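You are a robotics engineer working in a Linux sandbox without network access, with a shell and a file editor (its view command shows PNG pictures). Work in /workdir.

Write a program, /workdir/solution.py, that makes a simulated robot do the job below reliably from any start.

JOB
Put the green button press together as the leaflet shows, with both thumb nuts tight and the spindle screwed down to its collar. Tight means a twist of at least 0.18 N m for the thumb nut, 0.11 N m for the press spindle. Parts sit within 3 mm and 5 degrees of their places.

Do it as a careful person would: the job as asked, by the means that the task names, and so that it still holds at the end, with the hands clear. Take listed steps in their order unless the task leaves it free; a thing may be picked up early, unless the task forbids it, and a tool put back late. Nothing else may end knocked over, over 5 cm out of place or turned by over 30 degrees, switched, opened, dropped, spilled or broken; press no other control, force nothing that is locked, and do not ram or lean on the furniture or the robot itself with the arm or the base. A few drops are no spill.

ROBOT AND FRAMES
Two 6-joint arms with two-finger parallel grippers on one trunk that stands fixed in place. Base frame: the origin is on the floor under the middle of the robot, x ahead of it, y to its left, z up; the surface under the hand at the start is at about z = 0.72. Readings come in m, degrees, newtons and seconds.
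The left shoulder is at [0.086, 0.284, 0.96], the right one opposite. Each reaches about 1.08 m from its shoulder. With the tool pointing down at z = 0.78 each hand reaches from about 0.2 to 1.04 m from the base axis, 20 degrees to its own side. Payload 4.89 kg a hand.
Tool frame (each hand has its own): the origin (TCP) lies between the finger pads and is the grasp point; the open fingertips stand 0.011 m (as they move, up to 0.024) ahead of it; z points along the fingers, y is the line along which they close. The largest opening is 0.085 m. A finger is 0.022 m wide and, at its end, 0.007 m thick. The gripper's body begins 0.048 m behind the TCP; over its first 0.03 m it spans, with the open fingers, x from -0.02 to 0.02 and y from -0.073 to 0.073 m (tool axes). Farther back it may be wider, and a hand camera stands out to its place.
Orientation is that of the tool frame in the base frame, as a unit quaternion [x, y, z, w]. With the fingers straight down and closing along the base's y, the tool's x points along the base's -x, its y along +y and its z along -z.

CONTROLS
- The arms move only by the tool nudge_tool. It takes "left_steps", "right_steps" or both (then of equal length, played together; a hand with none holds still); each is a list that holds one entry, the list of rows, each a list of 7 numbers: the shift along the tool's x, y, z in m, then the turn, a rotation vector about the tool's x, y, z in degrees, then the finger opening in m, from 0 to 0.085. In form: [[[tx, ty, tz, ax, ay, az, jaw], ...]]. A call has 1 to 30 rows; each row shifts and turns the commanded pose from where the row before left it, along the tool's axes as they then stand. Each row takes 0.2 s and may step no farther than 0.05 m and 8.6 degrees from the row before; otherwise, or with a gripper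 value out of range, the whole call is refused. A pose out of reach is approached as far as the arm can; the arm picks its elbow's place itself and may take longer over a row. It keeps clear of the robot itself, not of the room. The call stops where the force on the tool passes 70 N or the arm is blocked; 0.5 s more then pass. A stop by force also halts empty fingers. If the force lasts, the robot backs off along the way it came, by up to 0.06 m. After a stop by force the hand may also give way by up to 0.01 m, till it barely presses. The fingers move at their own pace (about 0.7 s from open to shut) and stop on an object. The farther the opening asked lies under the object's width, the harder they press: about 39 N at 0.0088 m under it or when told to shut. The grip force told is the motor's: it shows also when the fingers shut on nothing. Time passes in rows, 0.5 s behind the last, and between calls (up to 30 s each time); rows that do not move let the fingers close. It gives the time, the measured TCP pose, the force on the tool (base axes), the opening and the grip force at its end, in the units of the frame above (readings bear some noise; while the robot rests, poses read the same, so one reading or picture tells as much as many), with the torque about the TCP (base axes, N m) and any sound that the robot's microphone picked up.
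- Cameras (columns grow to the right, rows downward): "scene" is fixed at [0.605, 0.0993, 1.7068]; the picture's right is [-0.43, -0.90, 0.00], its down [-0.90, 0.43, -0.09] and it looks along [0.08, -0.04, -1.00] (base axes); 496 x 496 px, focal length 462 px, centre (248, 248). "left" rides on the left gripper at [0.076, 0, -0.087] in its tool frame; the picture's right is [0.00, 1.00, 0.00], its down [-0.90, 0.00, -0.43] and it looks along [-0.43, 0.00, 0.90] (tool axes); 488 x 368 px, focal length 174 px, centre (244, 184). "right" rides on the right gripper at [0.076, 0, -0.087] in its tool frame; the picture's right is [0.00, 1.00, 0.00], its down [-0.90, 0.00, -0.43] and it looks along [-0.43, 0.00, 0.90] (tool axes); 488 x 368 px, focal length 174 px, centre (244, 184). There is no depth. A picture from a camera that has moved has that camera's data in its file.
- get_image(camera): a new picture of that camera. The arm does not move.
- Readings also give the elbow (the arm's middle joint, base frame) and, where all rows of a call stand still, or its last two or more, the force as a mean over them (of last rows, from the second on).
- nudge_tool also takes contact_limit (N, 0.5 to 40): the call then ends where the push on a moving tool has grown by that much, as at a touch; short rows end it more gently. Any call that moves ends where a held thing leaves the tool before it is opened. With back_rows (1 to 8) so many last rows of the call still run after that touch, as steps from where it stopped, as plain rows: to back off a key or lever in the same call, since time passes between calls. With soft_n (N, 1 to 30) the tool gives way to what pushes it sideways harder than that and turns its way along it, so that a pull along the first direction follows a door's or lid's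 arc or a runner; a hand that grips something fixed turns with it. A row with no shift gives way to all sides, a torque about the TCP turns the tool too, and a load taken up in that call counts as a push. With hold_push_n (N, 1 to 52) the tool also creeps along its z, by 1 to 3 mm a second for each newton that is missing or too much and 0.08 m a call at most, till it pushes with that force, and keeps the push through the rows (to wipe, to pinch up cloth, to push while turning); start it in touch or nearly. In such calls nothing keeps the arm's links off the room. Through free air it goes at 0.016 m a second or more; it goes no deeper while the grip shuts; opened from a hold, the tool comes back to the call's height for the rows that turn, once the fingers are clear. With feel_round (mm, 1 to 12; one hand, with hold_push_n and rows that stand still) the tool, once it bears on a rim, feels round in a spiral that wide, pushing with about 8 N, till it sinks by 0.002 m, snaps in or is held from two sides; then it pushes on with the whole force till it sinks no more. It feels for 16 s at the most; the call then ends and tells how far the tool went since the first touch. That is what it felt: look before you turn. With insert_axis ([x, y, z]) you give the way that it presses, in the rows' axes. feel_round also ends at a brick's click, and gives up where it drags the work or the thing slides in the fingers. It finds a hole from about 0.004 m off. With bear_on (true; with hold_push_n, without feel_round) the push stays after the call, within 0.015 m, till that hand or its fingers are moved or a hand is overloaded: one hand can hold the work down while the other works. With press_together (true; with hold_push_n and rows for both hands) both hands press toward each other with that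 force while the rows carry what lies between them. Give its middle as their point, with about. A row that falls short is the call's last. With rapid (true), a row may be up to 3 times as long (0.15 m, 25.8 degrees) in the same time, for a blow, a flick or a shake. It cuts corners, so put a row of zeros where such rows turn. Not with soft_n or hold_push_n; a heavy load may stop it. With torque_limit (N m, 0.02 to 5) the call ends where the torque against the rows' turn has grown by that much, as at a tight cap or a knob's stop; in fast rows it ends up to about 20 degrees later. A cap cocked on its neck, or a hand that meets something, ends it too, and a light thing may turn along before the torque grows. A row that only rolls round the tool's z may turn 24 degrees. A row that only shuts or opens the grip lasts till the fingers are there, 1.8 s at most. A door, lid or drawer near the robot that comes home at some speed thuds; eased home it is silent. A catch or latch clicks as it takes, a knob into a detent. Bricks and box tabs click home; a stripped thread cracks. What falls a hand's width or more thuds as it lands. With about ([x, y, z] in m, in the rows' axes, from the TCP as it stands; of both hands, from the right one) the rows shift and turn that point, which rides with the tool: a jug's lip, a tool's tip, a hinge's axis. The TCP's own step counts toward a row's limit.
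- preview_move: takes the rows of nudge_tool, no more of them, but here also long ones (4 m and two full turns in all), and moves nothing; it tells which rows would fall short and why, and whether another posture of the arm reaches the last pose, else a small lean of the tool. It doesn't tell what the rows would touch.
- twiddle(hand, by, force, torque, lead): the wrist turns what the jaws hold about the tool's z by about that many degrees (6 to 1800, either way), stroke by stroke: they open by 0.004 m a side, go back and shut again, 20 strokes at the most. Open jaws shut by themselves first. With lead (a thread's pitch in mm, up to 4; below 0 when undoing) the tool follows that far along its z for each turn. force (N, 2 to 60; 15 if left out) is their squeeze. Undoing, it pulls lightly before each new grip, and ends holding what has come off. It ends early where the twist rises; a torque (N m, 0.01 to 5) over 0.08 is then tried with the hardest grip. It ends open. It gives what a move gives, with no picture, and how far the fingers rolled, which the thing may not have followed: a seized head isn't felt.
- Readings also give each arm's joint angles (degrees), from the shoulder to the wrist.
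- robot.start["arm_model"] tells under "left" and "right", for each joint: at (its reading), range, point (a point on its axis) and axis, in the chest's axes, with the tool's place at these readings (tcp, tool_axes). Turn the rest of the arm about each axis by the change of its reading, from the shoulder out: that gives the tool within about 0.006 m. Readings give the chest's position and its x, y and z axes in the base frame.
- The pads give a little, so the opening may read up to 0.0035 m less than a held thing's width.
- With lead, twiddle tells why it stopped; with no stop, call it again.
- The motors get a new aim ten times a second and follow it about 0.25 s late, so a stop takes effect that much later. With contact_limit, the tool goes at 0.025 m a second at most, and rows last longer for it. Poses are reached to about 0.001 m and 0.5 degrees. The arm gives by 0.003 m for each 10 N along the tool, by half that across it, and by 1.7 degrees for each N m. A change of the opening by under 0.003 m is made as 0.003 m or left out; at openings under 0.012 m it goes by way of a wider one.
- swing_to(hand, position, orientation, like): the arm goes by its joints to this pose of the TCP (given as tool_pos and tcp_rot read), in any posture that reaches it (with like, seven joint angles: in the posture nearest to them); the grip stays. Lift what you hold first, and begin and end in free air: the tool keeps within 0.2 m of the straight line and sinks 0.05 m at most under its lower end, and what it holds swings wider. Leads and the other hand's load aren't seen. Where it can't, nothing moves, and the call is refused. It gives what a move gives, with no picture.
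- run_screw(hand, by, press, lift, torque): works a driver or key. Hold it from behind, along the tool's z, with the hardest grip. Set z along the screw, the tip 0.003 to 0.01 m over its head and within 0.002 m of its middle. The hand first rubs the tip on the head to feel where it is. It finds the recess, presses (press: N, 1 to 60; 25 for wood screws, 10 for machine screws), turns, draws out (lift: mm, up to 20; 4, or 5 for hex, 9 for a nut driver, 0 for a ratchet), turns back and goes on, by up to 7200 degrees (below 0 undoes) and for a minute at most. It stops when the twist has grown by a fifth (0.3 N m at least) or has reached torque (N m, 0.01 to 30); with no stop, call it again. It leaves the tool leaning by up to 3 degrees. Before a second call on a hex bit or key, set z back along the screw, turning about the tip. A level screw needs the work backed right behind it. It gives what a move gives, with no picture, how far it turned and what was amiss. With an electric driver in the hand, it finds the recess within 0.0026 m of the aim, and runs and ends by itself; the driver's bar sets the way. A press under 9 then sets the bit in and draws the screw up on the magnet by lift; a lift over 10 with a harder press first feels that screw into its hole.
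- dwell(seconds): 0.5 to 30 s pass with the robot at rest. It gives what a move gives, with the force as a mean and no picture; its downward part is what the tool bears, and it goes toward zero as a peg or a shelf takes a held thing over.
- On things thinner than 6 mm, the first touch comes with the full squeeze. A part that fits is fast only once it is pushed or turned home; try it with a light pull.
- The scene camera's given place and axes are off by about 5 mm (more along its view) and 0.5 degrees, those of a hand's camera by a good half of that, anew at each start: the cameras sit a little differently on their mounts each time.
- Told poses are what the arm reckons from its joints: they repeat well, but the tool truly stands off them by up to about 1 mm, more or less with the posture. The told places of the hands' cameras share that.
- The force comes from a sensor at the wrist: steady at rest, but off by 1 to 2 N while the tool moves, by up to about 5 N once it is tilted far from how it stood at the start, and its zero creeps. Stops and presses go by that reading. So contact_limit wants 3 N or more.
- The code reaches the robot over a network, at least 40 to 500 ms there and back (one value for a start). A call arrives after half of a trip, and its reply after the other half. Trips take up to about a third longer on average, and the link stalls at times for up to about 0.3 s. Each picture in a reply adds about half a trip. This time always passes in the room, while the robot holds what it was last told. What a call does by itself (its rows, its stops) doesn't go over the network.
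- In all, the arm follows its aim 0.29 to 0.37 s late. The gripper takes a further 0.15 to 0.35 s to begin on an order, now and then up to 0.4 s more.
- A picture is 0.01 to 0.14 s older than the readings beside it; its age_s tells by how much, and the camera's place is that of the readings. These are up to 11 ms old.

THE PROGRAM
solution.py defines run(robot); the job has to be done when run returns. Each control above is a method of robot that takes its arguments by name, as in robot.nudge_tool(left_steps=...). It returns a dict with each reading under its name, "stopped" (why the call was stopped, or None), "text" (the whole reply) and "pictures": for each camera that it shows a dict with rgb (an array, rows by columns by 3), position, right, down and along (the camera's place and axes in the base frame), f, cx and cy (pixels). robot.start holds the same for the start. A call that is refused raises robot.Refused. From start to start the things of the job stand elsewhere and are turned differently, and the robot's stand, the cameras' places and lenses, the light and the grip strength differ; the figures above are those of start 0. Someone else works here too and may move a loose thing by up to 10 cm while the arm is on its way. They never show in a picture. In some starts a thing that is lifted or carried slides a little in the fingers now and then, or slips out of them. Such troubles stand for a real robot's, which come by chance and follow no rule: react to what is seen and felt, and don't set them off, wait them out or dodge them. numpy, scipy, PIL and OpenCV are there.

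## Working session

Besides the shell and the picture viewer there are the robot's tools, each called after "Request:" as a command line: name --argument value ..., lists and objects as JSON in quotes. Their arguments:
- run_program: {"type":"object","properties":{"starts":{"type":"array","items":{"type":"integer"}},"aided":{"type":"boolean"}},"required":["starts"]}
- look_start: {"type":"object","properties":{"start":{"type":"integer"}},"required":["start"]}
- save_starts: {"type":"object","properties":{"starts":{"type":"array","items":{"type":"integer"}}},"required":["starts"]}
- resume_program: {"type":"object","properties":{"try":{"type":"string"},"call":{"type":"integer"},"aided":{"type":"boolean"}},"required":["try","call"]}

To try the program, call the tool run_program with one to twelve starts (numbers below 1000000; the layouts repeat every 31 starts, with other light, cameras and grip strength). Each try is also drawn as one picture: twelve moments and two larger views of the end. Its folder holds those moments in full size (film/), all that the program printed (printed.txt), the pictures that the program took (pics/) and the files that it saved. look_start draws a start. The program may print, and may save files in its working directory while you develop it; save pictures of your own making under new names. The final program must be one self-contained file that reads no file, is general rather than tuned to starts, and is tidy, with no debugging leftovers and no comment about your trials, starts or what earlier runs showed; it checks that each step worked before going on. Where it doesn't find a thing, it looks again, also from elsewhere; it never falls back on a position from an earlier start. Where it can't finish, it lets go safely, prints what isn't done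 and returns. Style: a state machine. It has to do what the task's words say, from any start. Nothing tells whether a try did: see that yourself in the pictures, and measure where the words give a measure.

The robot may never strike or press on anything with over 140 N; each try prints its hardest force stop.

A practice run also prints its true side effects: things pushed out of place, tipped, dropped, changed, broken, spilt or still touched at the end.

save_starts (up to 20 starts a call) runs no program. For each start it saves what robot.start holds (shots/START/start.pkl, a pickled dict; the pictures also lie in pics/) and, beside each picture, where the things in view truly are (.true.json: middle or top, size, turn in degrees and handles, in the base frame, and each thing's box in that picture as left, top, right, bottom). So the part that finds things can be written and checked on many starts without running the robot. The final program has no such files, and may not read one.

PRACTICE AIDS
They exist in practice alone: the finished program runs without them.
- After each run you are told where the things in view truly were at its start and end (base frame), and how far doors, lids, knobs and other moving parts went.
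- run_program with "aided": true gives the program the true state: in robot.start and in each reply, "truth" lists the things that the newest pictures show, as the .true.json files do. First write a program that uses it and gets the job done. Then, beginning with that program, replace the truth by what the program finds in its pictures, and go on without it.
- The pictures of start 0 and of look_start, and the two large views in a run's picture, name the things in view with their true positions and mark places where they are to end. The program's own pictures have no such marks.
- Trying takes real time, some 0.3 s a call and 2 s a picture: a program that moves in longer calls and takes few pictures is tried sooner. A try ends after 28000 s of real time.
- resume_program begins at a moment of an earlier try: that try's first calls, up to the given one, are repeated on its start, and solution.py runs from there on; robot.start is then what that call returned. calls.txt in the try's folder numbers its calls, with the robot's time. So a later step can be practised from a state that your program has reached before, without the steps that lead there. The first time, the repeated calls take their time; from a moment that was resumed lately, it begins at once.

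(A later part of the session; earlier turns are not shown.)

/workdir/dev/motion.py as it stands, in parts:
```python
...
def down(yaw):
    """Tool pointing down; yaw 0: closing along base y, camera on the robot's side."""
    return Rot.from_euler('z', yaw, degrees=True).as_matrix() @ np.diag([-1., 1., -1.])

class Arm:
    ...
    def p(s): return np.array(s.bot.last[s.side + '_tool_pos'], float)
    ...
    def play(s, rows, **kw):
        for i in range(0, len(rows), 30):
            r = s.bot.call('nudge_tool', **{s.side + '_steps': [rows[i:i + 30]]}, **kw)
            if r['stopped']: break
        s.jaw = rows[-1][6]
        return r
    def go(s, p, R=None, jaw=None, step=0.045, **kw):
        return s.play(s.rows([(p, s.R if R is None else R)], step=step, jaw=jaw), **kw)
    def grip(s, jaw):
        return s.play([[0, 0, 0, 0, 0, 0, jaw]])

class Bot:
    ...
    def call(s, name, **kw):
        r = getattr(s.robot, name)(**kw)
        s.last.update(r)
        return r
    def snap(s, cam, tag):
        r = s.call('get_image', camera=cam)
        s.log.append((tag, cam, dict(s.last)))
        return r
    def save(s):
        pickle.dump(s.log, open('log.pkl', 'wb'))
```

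View /workdir/tmp/m.png

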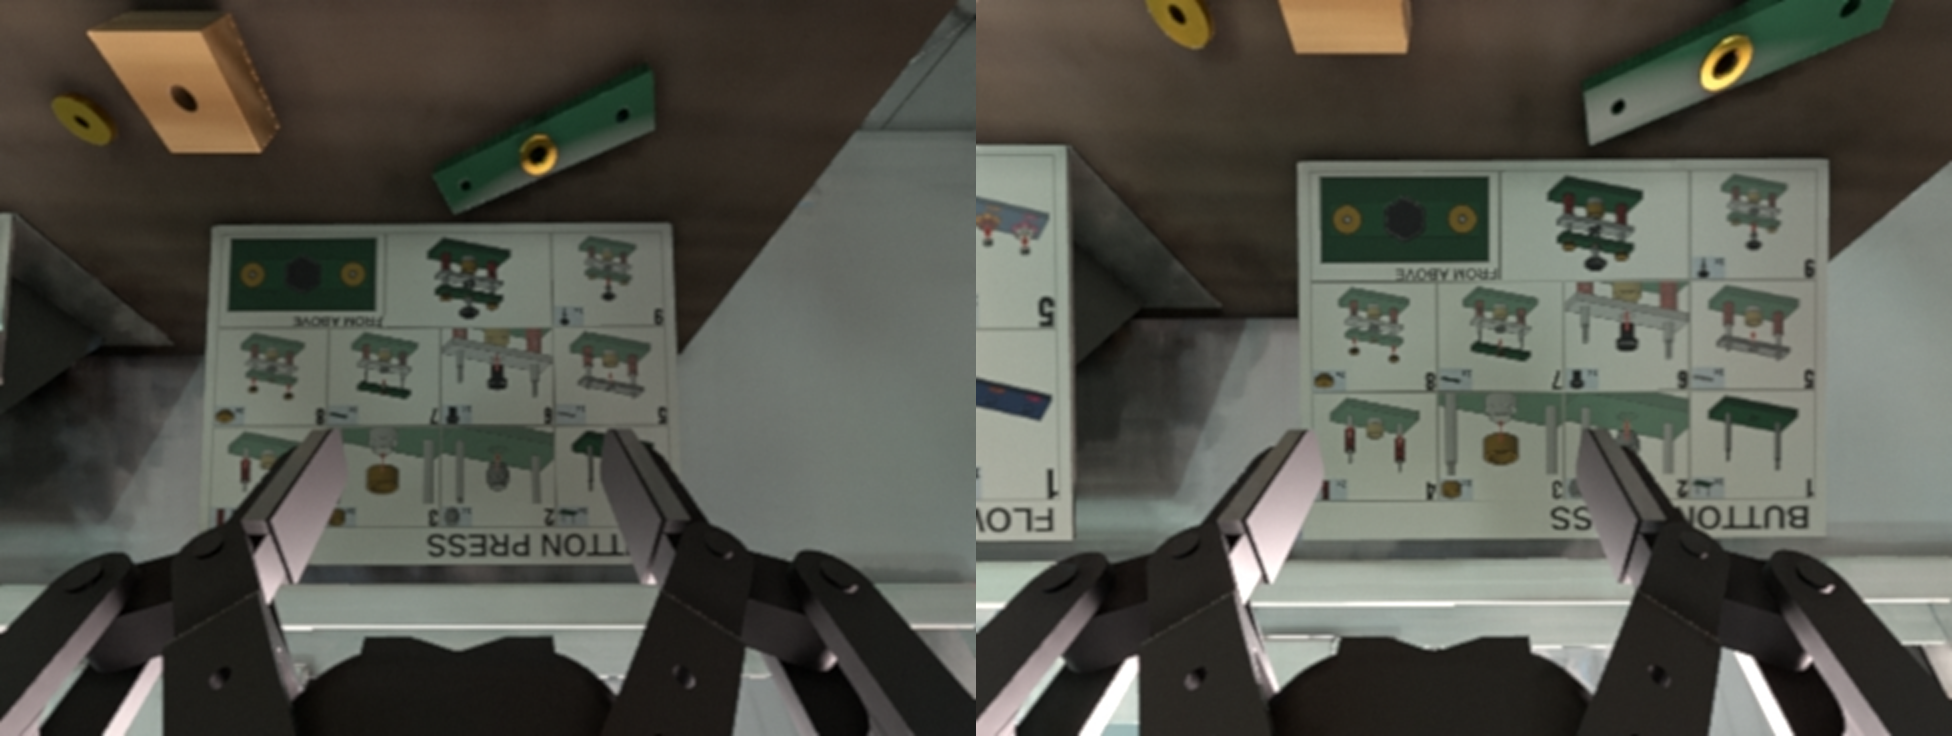

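```bash
cd /workdir; cat > dev/e2.py <<'E'
def run(robot):
    b = Bot(robot)
    T = robot.start['truth']
    def arm_for(p): return b.R if p[1] < 0.06 else b.L
    b.L.go([0.55, 0.5, 1.05])
    # leaflet close
    R = Rot.from_euler('y', -28, degrees=True).as_matrix() @ down(0)
    b.R.go([0.9, -0.05, 1.0], R)
    for y,x,z in ((-0.02,1.055,0.885),(-0.02,1.02,0.835)):
        r = b.R.go([x, y, z], R, contact_limit=5); print(r['right_tool_pos'])
        b.snap('right', 'leaf')
    b.R.go([0.9, -0.05, 1.0], R)
    b.R.go([0.6, -0.3, 1.0], down(0))
    b.L.go([0.9, 0.2, 1.0], R)
    for y,x,z in ((0.18,1.055,0.885),(0.18,1.02,0.835),(0.09,0.99,0.80)):
        r = b.L.go([x, y, z], R, contact_limit=5); print(r['left_tool_pos'])
        b.snap('left', 'leaf')
    b.L.go([0.9, 0.2, 1.0], R)
    b.L.go([0.6, 0.4, 1.0], down(0))
    for t in T:
        if t['name'] not in ('lower die','die ring','die spring','ram plate','upper die','press bridge','thumb nut','press spindle','press base','spindle block'): continue
        c = np.array(t['centre']); a = arm_for(c)
        top = t['foot_top_z'][1]
        a.go([c[0], c[1], 0.93], down(0))
        a.go([c[0], c[1], top+0.015], down(0), contact_limit=5 if t['name']=='press spindle' else 30)
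        b.snap(a.side, t['name'])
        a.go([c[0], c[1], 0.93], down(0))
        a.go([0.6, 0.45 if a is b.L else -0.3, 0.95], down(0))
    b.save()
E
cat dev/motion.py dev/e2.py > solution.py
```

```text
(no output)
```

Request:
run_program --starts '[0]' --aided true

```text
start 0: the program ran to its end; ended at 210 s after 77 calls; force stops 0; side effects: none; picture: runs/005_start0/film.png
truly, at the start (base frame, m): lower die middle [0.739, -0.137, 0.737], turned 42.0 degrees; die ring middle [0.644, 0.135, 0.731], turned -59.0 degrees; die spring middle [0.683, 0.302, 0.746], turned 93.0 degrees; die spring middle [0.646, 0.219, 0.746], turned -175.0 degrees; ram plate middle [0.794, 0.283, 0.726], turned -91.0 degrees; upper die middle [0.616, 0.052, 0.737], turned -95.0 degrees; press bridge middle [0.917, 0.165, 0.73], turned 114.0 degrees; thumb nut middle [0.897, -0.154, 0.727], turned 64.0 degrees; thumb nut middle [0.615, -0.137, 0.727], turned 125.0 degrees; press spindle middle [0.707, 0.03, 0.736], turned -30.0 degrees; large flower button middle [0.705, -0.319, 0.724], turned 106.0 degrees; large flower button middle [0.789, -0.321, 0.724], turned -125.0 degrees; brooch back middle [0.69, -0.44, 0.735], turned -95.0 degrees; large flower button middle [0.876, -0.32, 0.724], turned 4.0 degrees; spindle block middle [0.875, -0.055, 0.74], turned -90.0 degrees; press base middle [0.785, 0.075, 0.788], turned -90.0 degrees
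truly, at the end (base frame, m): lower die middle [0.739, -0.137, 0.737], turned 42.0 degrees; die ring middle [0.644, 0.135, 0.731], turned -59.0 degrees; die spring middle [0.683, 0.302, 0.746], turned 93.0 degrees; die spring middle [0.646, 0.219, 0.746], turned -175.0 degrees; ram plate middle [0.794, 0.283, 0.726], turned -91.0 degrees; upper die middle [0.616, 0.052, 0.737], turned -95.0 degrees; press bridge middle [0.917, 0.165, 0.73], turned 114.0 degrees; thumb nut middle [0.897, -0.154, 0.727], turned 64.0 degrees; thumb nut middle [0.615, -0.137, 0.727], turned 125.0 degrees; press spindle middle [0.707, 0.03, 0.736], turned -30.0 degrees; large flower button middle [0.705, -0.319, 0.724], turned 106.0 degrees; brooch back middle [0.69, -0.44, 0.735], turned -95.0 degrees; large flower button middle [0.789, -0.321, 0.724], turned -125.0 degrees; brooch back middle [0.69, -0.505, 0.735], turned 4.0 degrees; brooch jig middle [0.777, -0.505, 0.728], turned -90.0 degrees; large flower button middle [0.876, -0.32, 0.724], turned 4.0 degrees
[0.9917, -0.0318, 0.9312]
[0.9941, -0.0319, 0.9189]
[1.0514, 0.1793, 0.8856]
[1.0197, 0.1804, 0.8347]
[0.9907, 0.0898, 0.8001]
```

```bash
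cd /workdir; python3 -c "
import pickle,cv2,numpy as np
L=pickle.load(open('runs/005_start0/log.pkl','rb'))
I=[l[2]['pictures'][l[1]]['rgb'][:,:,::-1] for l in L]
print([l[0] for l in L])
ims=[cv2.resize(np.clip(i[::-1,::-1]*1.5,0,255).astype(np.uint8),None,fx=2,fy=2,interpolation=cv2.INTER_CUBIC) for i in I[1:5]]
cv2.imwrite('tmp/m.png',np.vstack([np.hstack(ims[:2]),np.hstack(ims[2:])]))
ims=[]
for i,l in list(zip(I,L))[5:]:
    if l[0] in('ram plate','press bridge','press base'): ims.append(cv2.resize(i[100:340,124:364],(480,480),interpolation=cv2.INTER_CUBIC))
    else: ims.append(cv2.resize(i[160:280,184:304],(480,480),interpolation=cv2.INTER_CUBIC))
cv2.imwrite('tmp/m2.png',np.vstack([np.hstack(ims[4*k:4*k+4]) for k in range(3)]))
"
```

```text
['leaf', 'leaf', 'leaf', 'leaf', 'leaf', 'lower die', 'die ring', 'die spring', 'die spring', 'ram plate', 'upper die', 'press bridge', 'thumb nut', 'thumb nut', 'press spindle', 'spindle block', 'press base']
```

View /workdir/tmp/m.png

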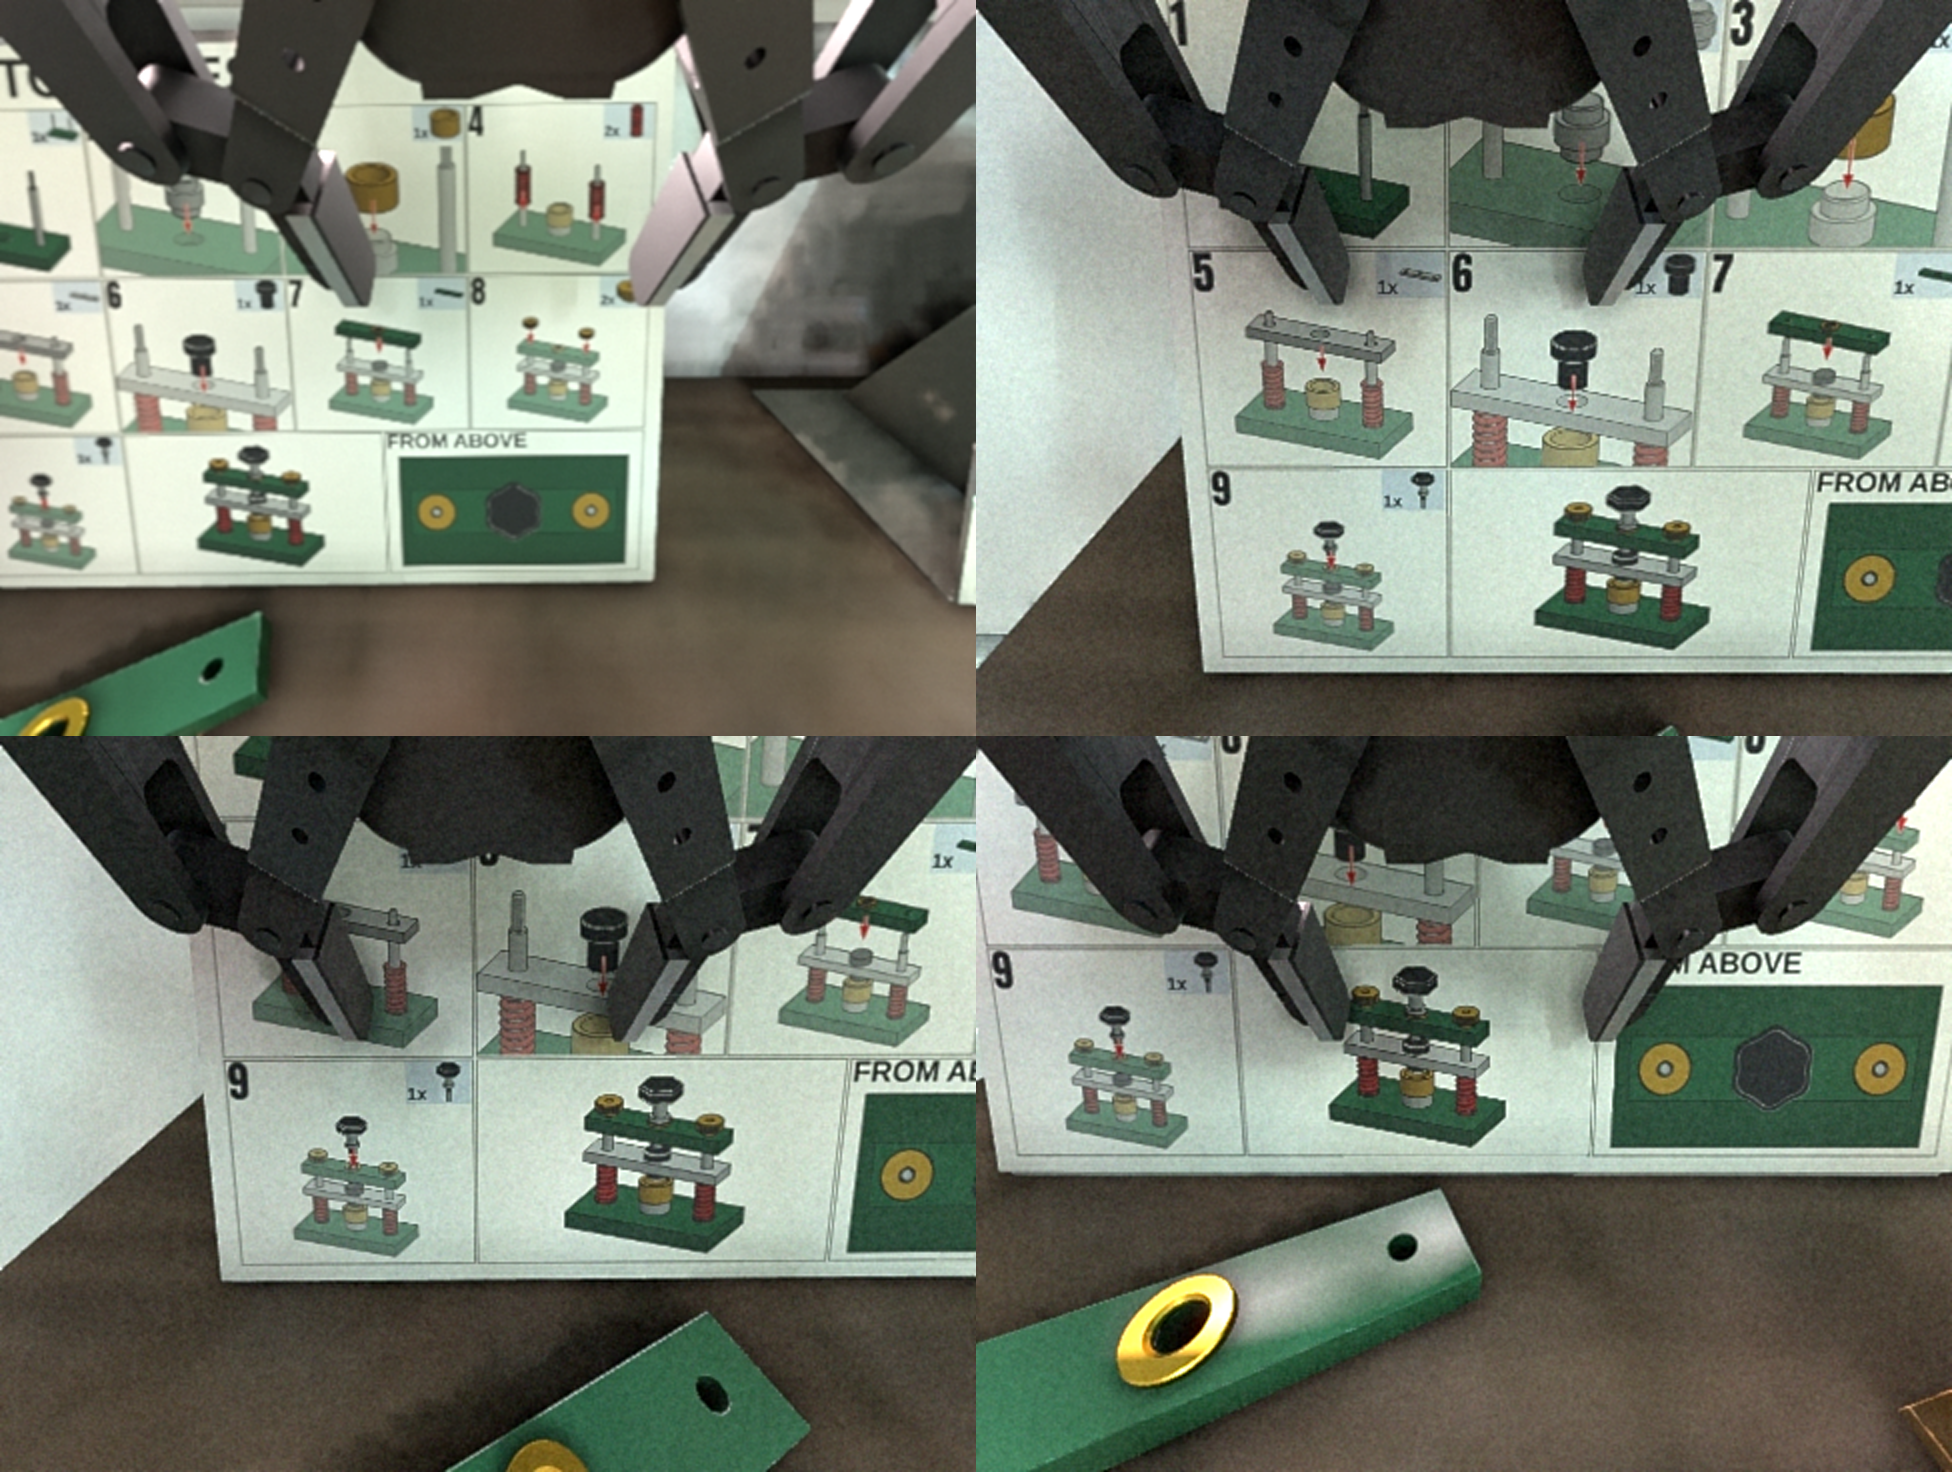

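View /workdir/tmp/m2.png

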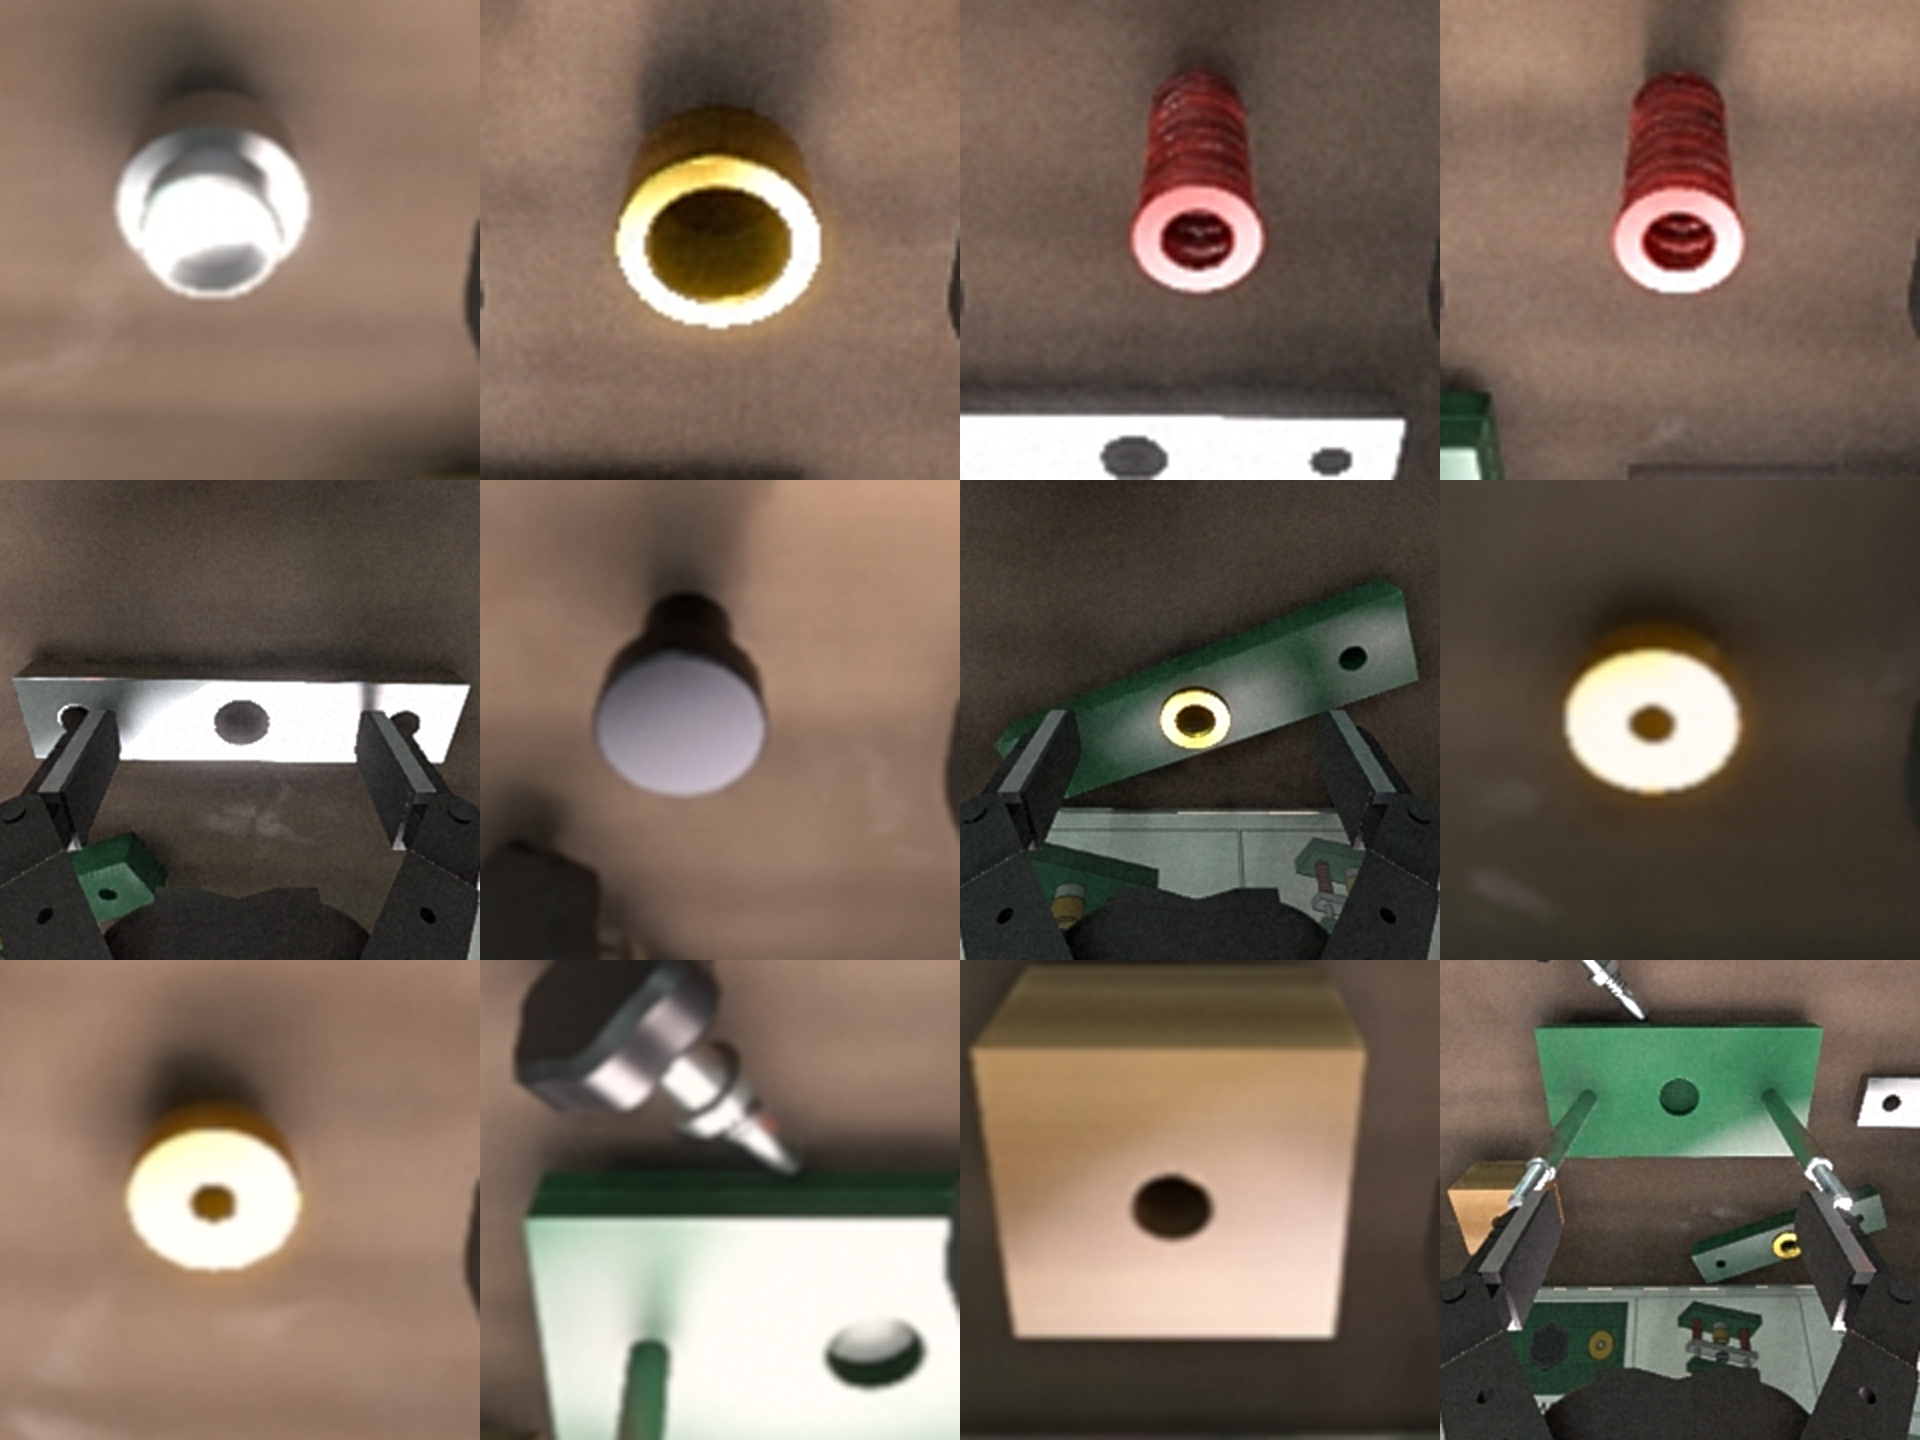

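```bash
cd /workdir
cat > dev/e3.py <<'E'
def run(robot):
    b = Bot(robot)
    t0=time.time()
    T = robot.start['truth']
    def side_R(s):  # horizontal tool pointing to -s*y, camera on top
        z = np.array([0.35, -s*1.0, 0.0]); z/=np.linalg.norm(z); x = np.array([0,0,1.0])
        return np.column_stack([x, np.cross(z, x), z])
    done=set()
    for a, o, s in ((b.R, b.L, 1), (b.L, b.R, -1)):
        Ro = side_R(s); z = Ro[:,2]
        show = np.array([0.58, -s*0.05, 1.0])
        a.go([0.6, -s*0.3, 1.0], down(0))
        o.go([0.55, s*0.3, 1.0], down(0))
        o.go(show - 0.12*z + [0,0,-0.076], Ro)
        print(b.last['text'])
        yaw = math.degrees(math.atan2(-z[1], -z[0]))
        for t in T:
            if t['name'] not in ('lower die','die ring','die spring','upper die','thumb nut','press spindle') or t['name'] in done: continue
            c = np.array(t['centre'])
            if (c[1] < 0.06) != (a is b.R): continue
            if t['name']=='thumb nut' and c[0]>0.8: continue
            done.add(t['name'])
            top = t['foot_top_z'][1]; R=down(0); g=np.array([c[0],c[1],top+0.012])
            if t['name']=='press spindle': continue
            o.go(show - 0.25*z + [0,0,-0.076], Ro)
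            a.go([c[0], c[1], 0.93], R, jaw=0.06)
            a.go(g, R)
            r=a.grip(0.0); print(t['name'], r[a.side+'_width'], r[a.side+'_gripper_force'], r[a.side+'_tool_pos'])
            b.snap(a.side, 'held '+t['name'])
            a.go([c[0], c[1], 0.93], R)
            r=a.go(show+[0,0,0.02], down(yaw))
            r=b.call('dwell', seconds=1.0); print(r[a.side+'_contact_force'], r[a.side+'_width'])
            o.go(show + 0.01*z + [0,0,-0.076], Ro)
            b.snap(o.side, 'side '+t['name'])
            o.go(show - 0.25*z + [0,0,-0.076], Ro)
            a.go([c[0], c[1], 0.93], R)
            a.go(g, R)
            a.grip(0.06)
            a.go([c[0], c[1], 0.93], R)
        o.go([0.55, s*0.3, 1.0], down(0))
    print(time.time()-t0)
    b.save()
E
cat dev/motion.py dev/e3.py > solution.py
```

```text
(no output)
```

Request:
run_program --starts '[0]' --aided true

```text
start 0: the program ran to its end; ended at 154 s after 83 calls; force stops 0; side effects: none; picture: runs/006_start0/film.png
truly, at the start (base frame, m): lower die middle [0.739, -0.137, 0.737], turned 42.0 degrees; die ring middle [0.644, 0.135, 0.731], turned -59.0 degrees; die spring middle [0.683, 0.302, 0.746], turned 93.0 degrees; die spring middle [0.646, 0.219, 0.746], turned -175.0 degrees; ram plate middle [0.794, 0.283, 0.726], turned -91.0 degrees; upper die middle [0.616, 0.052, 0.737], turned -95.0 degrees; press bridge middle [0.917, 0.165, 0.73], turned 114.0 degrees; thumb nut middle [0.897, -0.154, 0.727], turned 64.0 degrees; thumb nut middle [0.615, -0.137, 0.727], turned 125.0 degrees; press spindle middle [0.707, 0.03, 0.736], turned -30.0 degrees; large flower button middle [0.705, -0.319, 0.724], turned 106.0 degrees; large flower button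 middle [0.789, -0.321, 0.724], turned -125.0 degrees; brooch back middle [0.69, -0.44, 0.735], turned -95.0 degrees; large flower button middle [0.876, -0.32, 0.724], turned 4.0 degrees; spindle block middle [0.875, -0.055, 0.74], turned -90.0 degrees; press base middle [0.785, 0.075, 0.788], turned -90.0 degrees
truly, at the end (base frame, m): lower die middle [0.738, -0.136, 0.737], turned 42.0 degrees; die ring middle [0.642, 0.136, 0.731], turned -59.0 degrees; die spring middle [0.683, 0.303, 0.746], turned 93.0 degrees; die spring middle [0.646, 0.219, 0.746], turned -175.0 degrees; ram plate middle [0.794, 0.283, 0.726], turned -91.0 degrees; upper die middle [0.617, 0.051, 0.737], turned -96.0 degrees; press bridge middle [0.917, 0.165, 0.73], turned 114.0 degrees; thumb nut middle [0.897, -0.154, 0.727], turned 64.0 degrees; thumb nut middle [0.614, -0.136, 0.727], turned 125.0 degrees; press spindle middle [0.707, 0.03, 0.736], turned -30.0 degrees; press base middle [0.785, 0.075, 0.788], turned -90.0 degrees; large flower button middle [0.705, -0.319, 0.724], turned 106.0 degrees; large flower button middle [0.789, -0.321, 0.724], turned -125.0 degrees; spindle block middle [0.875, -0.055, 0.74], turned -90.0 degrees; brooch back middle [0.69, -0.44, 0.735], turned -95.0 degrees; large flower button middle [0.876, -0.32, 0.724], turned 4.0 degrees
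time_s: 7.5
left_tool_pos: [0.5399, 0.0635, 0.9237]
left_tcp_rot: [0.584, -0.416, 0.568, 0.404]
left_contact_force: [2.1, 1.4, -3.0]
left_moment: [-0.4, -0.15, -0.32]
left_width: 0.0853
left_gripper_force: 0.0
left_joint angles: [-0.9, 52.4, 0.0, 119.8, 257.0, 18.3, 174.9]
left_elbow: [0.3971, 0.4181, 1.22]
right_tool_pos: [0.5999, -0.2995, 1.0003]
right_tcp_rot: [0.001, 1.0, 0.0, 0.0]
right_contact_force: [-0.4, -0.2, 0.0]
right_moment: [0.05, -0.05, -0.02]
right_width: 0.0853
right_gripper_force: 0.1
right_joint angles: [-1.4, 9.4, 0.0, 101.1, 110.5, 90.0, -1.3]
right_elbow: [0.1301, -0.4149, 1.3789]
left joints allow a turn about the tool's z of: [350.0, 0.0]
chest position: [0.0001, 0.0, 0.9602]
chest axes: [[1.0, -0.0001, 0.0], [0.0001, 1.0, 0.0], [0.0, 0.0, 1.0]]
lower die 0.0248 39.1 [0.74, -0.1372, 0.7686]
[0.0, 0.0, -2.0] 0.0248
upper die 0.0296 38.8 [0.6151, 0.0526, 0.7657]
[0.0, 0.1, -0.9] 0.0296
thumb nut 0.0299 38.8 [0.6152, -0.138, 0.7467]
[0.0, 0.0, -1.0] 0.0299
time_s: 100.3
left_tool_pos: [0.5991, 0.3007, 1.0009]
left_tcp_rot: [0.002, 1.0, 0.001, -0.003]
left_contact_force: [-0.4, 0.8, -0.3]
left_moment: [-0.1, -0.06, -0.01]
left_width: 0.0853
left_gripper_force: 0.0
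left_joint angles: [-1.5, 9.4, 0.0, 100.9, 110.0, 90.1, -1.7]
left_elbow: [0.13, 0.4149, 1.379]
right_tool_pos: [0.5398, -0.0636, 0.9228]
right_tcp_rot: [0.584, 0.417, 0.568, -0.403]
right_contact_force: [-0.2, 2.1, 0.8]
right_moment: [-0.04, 0.0, -0.17]
right_width: 0.0609
right_gripper_force: 0.2
right_joint angles: [-0.9, 52.5, 0.0, 120.0, 257.1, 18.4, 174.7]
right_elbow: [0.3969, -0.418, 1.2191]
right joints allow a turn about the tool's z of: [0.0, -350.0]
chest position: [-0.0, 0.0, 0.9602]
chest axes: [[1.0, 0.0001, 0.0001], [-0.0001, 1.0, 0.0], [-0.0001, 0.0, 1.0]]
die ring 0.0381 38.7 [0.6446, 0.1351, 0.7545]
[0.5, 0.2, -1.8] 0.0381
die spring 0.0241 38.9 [0.6831, 0.3017, 0.7834]
[-0.2, 0.5, -0.8] 0.0241
142.22276067733765
```

```bash
cd /workdir; python3 -c "
import pickle,cv2,numpy as np
L=pickle.load(open('runs/006_start0/log.pkl','rb'))
I=[l[2]['pictures'][l[1]]['rgb'][:,:,::-1] for l in L]
print([l[0] for l in L])
a=[cv2.resize(i[10:190,164:324][::-1,::-1],None,fx=2.4,fy=2.4,interpolation=cv2.INTER_CUBIC) for i in I[1::2]]
b=[cv2.resize(i[150:330,164:324],None,fx=2.4,fy=2.4,interpolation=cv2.INTER_CUBIC) for i in I[0::2]]
cv2.imwrite('tmp/m.png',np.vstack([np.hstack(a),np.hstack(b)]))
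"
```

```text
['held lower die', 'side lower die', 'held upper die', 'side upper die', 'held thumb nut', 'side thumb nut', 'held die ring', 'side die ring', 'held die spring', 'side die spring']
```

View /workdir/tmp/m.png

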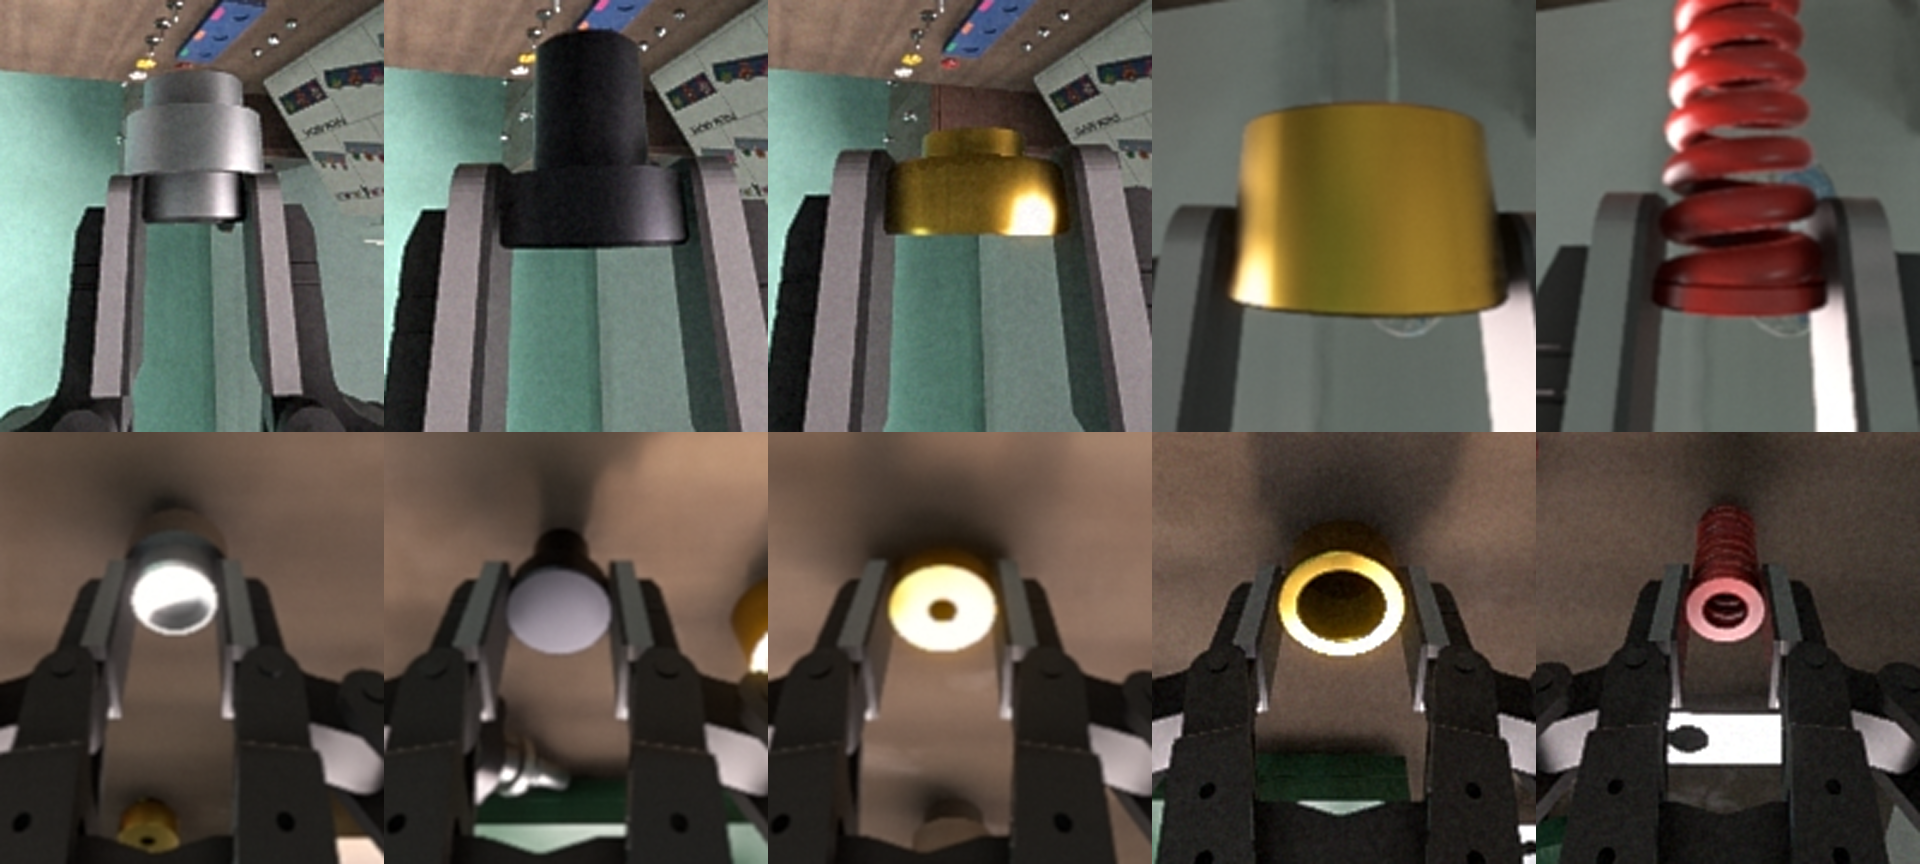

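```bash
cd /workdir; cat > dev/e4.py <<'E'
def run(robot):
    b = Bot(robot)
    t0=time.time()
    a=b.R
    def show(tag, tgt=None):
        r=b.last
        e = (a.p-tgt)*1000 if tgt is not None else a.p
        print(tag, np.round(e,4), np.round(np.degrees(Rot.from_matrix(a.R@down(0).T).as_rotvec()),2), r['right_contact_force'], r['time_s'], r['stopped'], round(time.time()-t0,1))
    tgt=np.array([0.55,-0.25,0.80])
    a.go(tgt, down(0), jaw=0.0); show('go',tgt)
    for i in range(3):
        b.call('dwell',seconds=0.5); show('dwell',tgt)
    for i in range(3):
        a.go(tgt, down(0)); show('corr',tgt)
    for i in range(3):
        a.play([[0,0,0,0,0,0,0]]); show('zero',tgt)
    for i in range(4):
        a.play([[0.0003,0,0,0,0,0,0]]); show('small',tgt)
    for i in range(3):
        a.play([[0,0.0003,0,0,0,0.2,0]]); show('smally',tgt)
    tgt=np.array([0.55,-0.25,0.755])
    a.go(tgt, down(0)); show('go',tgt)
    r=a.go(tgt-[0,0,0.02], down(0), step=0.002, contact_limit=4); show('touch'); print(r['text'])
    b.call('dwell',seconds=0.5); show('dwell')
    a.play([[0,0,0.001,0,0,0,0]]); show('1mm')
    a.play([[0,0,0.001,0,0,0,0]]); show('1mm')
    a.play([[0,0,0.001,0,0,0,0]]); show('1mm')
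    a.play([[0,0,0.0,0,0,0,0]]); show('0mm')
    a.play([[0,0,0.0,0,0,0,0]]); show('0mm')
    a.play([[0,0,-0.02,0,0,0,0]]); show('-20mm')
    print(robot.preview_move(right_steps=[[[-0.5,0,0,0,0,0,0]]]))
    a.play([[0,0,-0.04,0,0,0,0]]*4)
    for w in (0.085,0.06,0.04,0.02):
        a.grip(w); b.snap('right','w%g'%w); print(b.last['right_width'])
    b.save()
E
cat dev/motion.py dev/e4.py > solution.py
```

```text
(no output)
```

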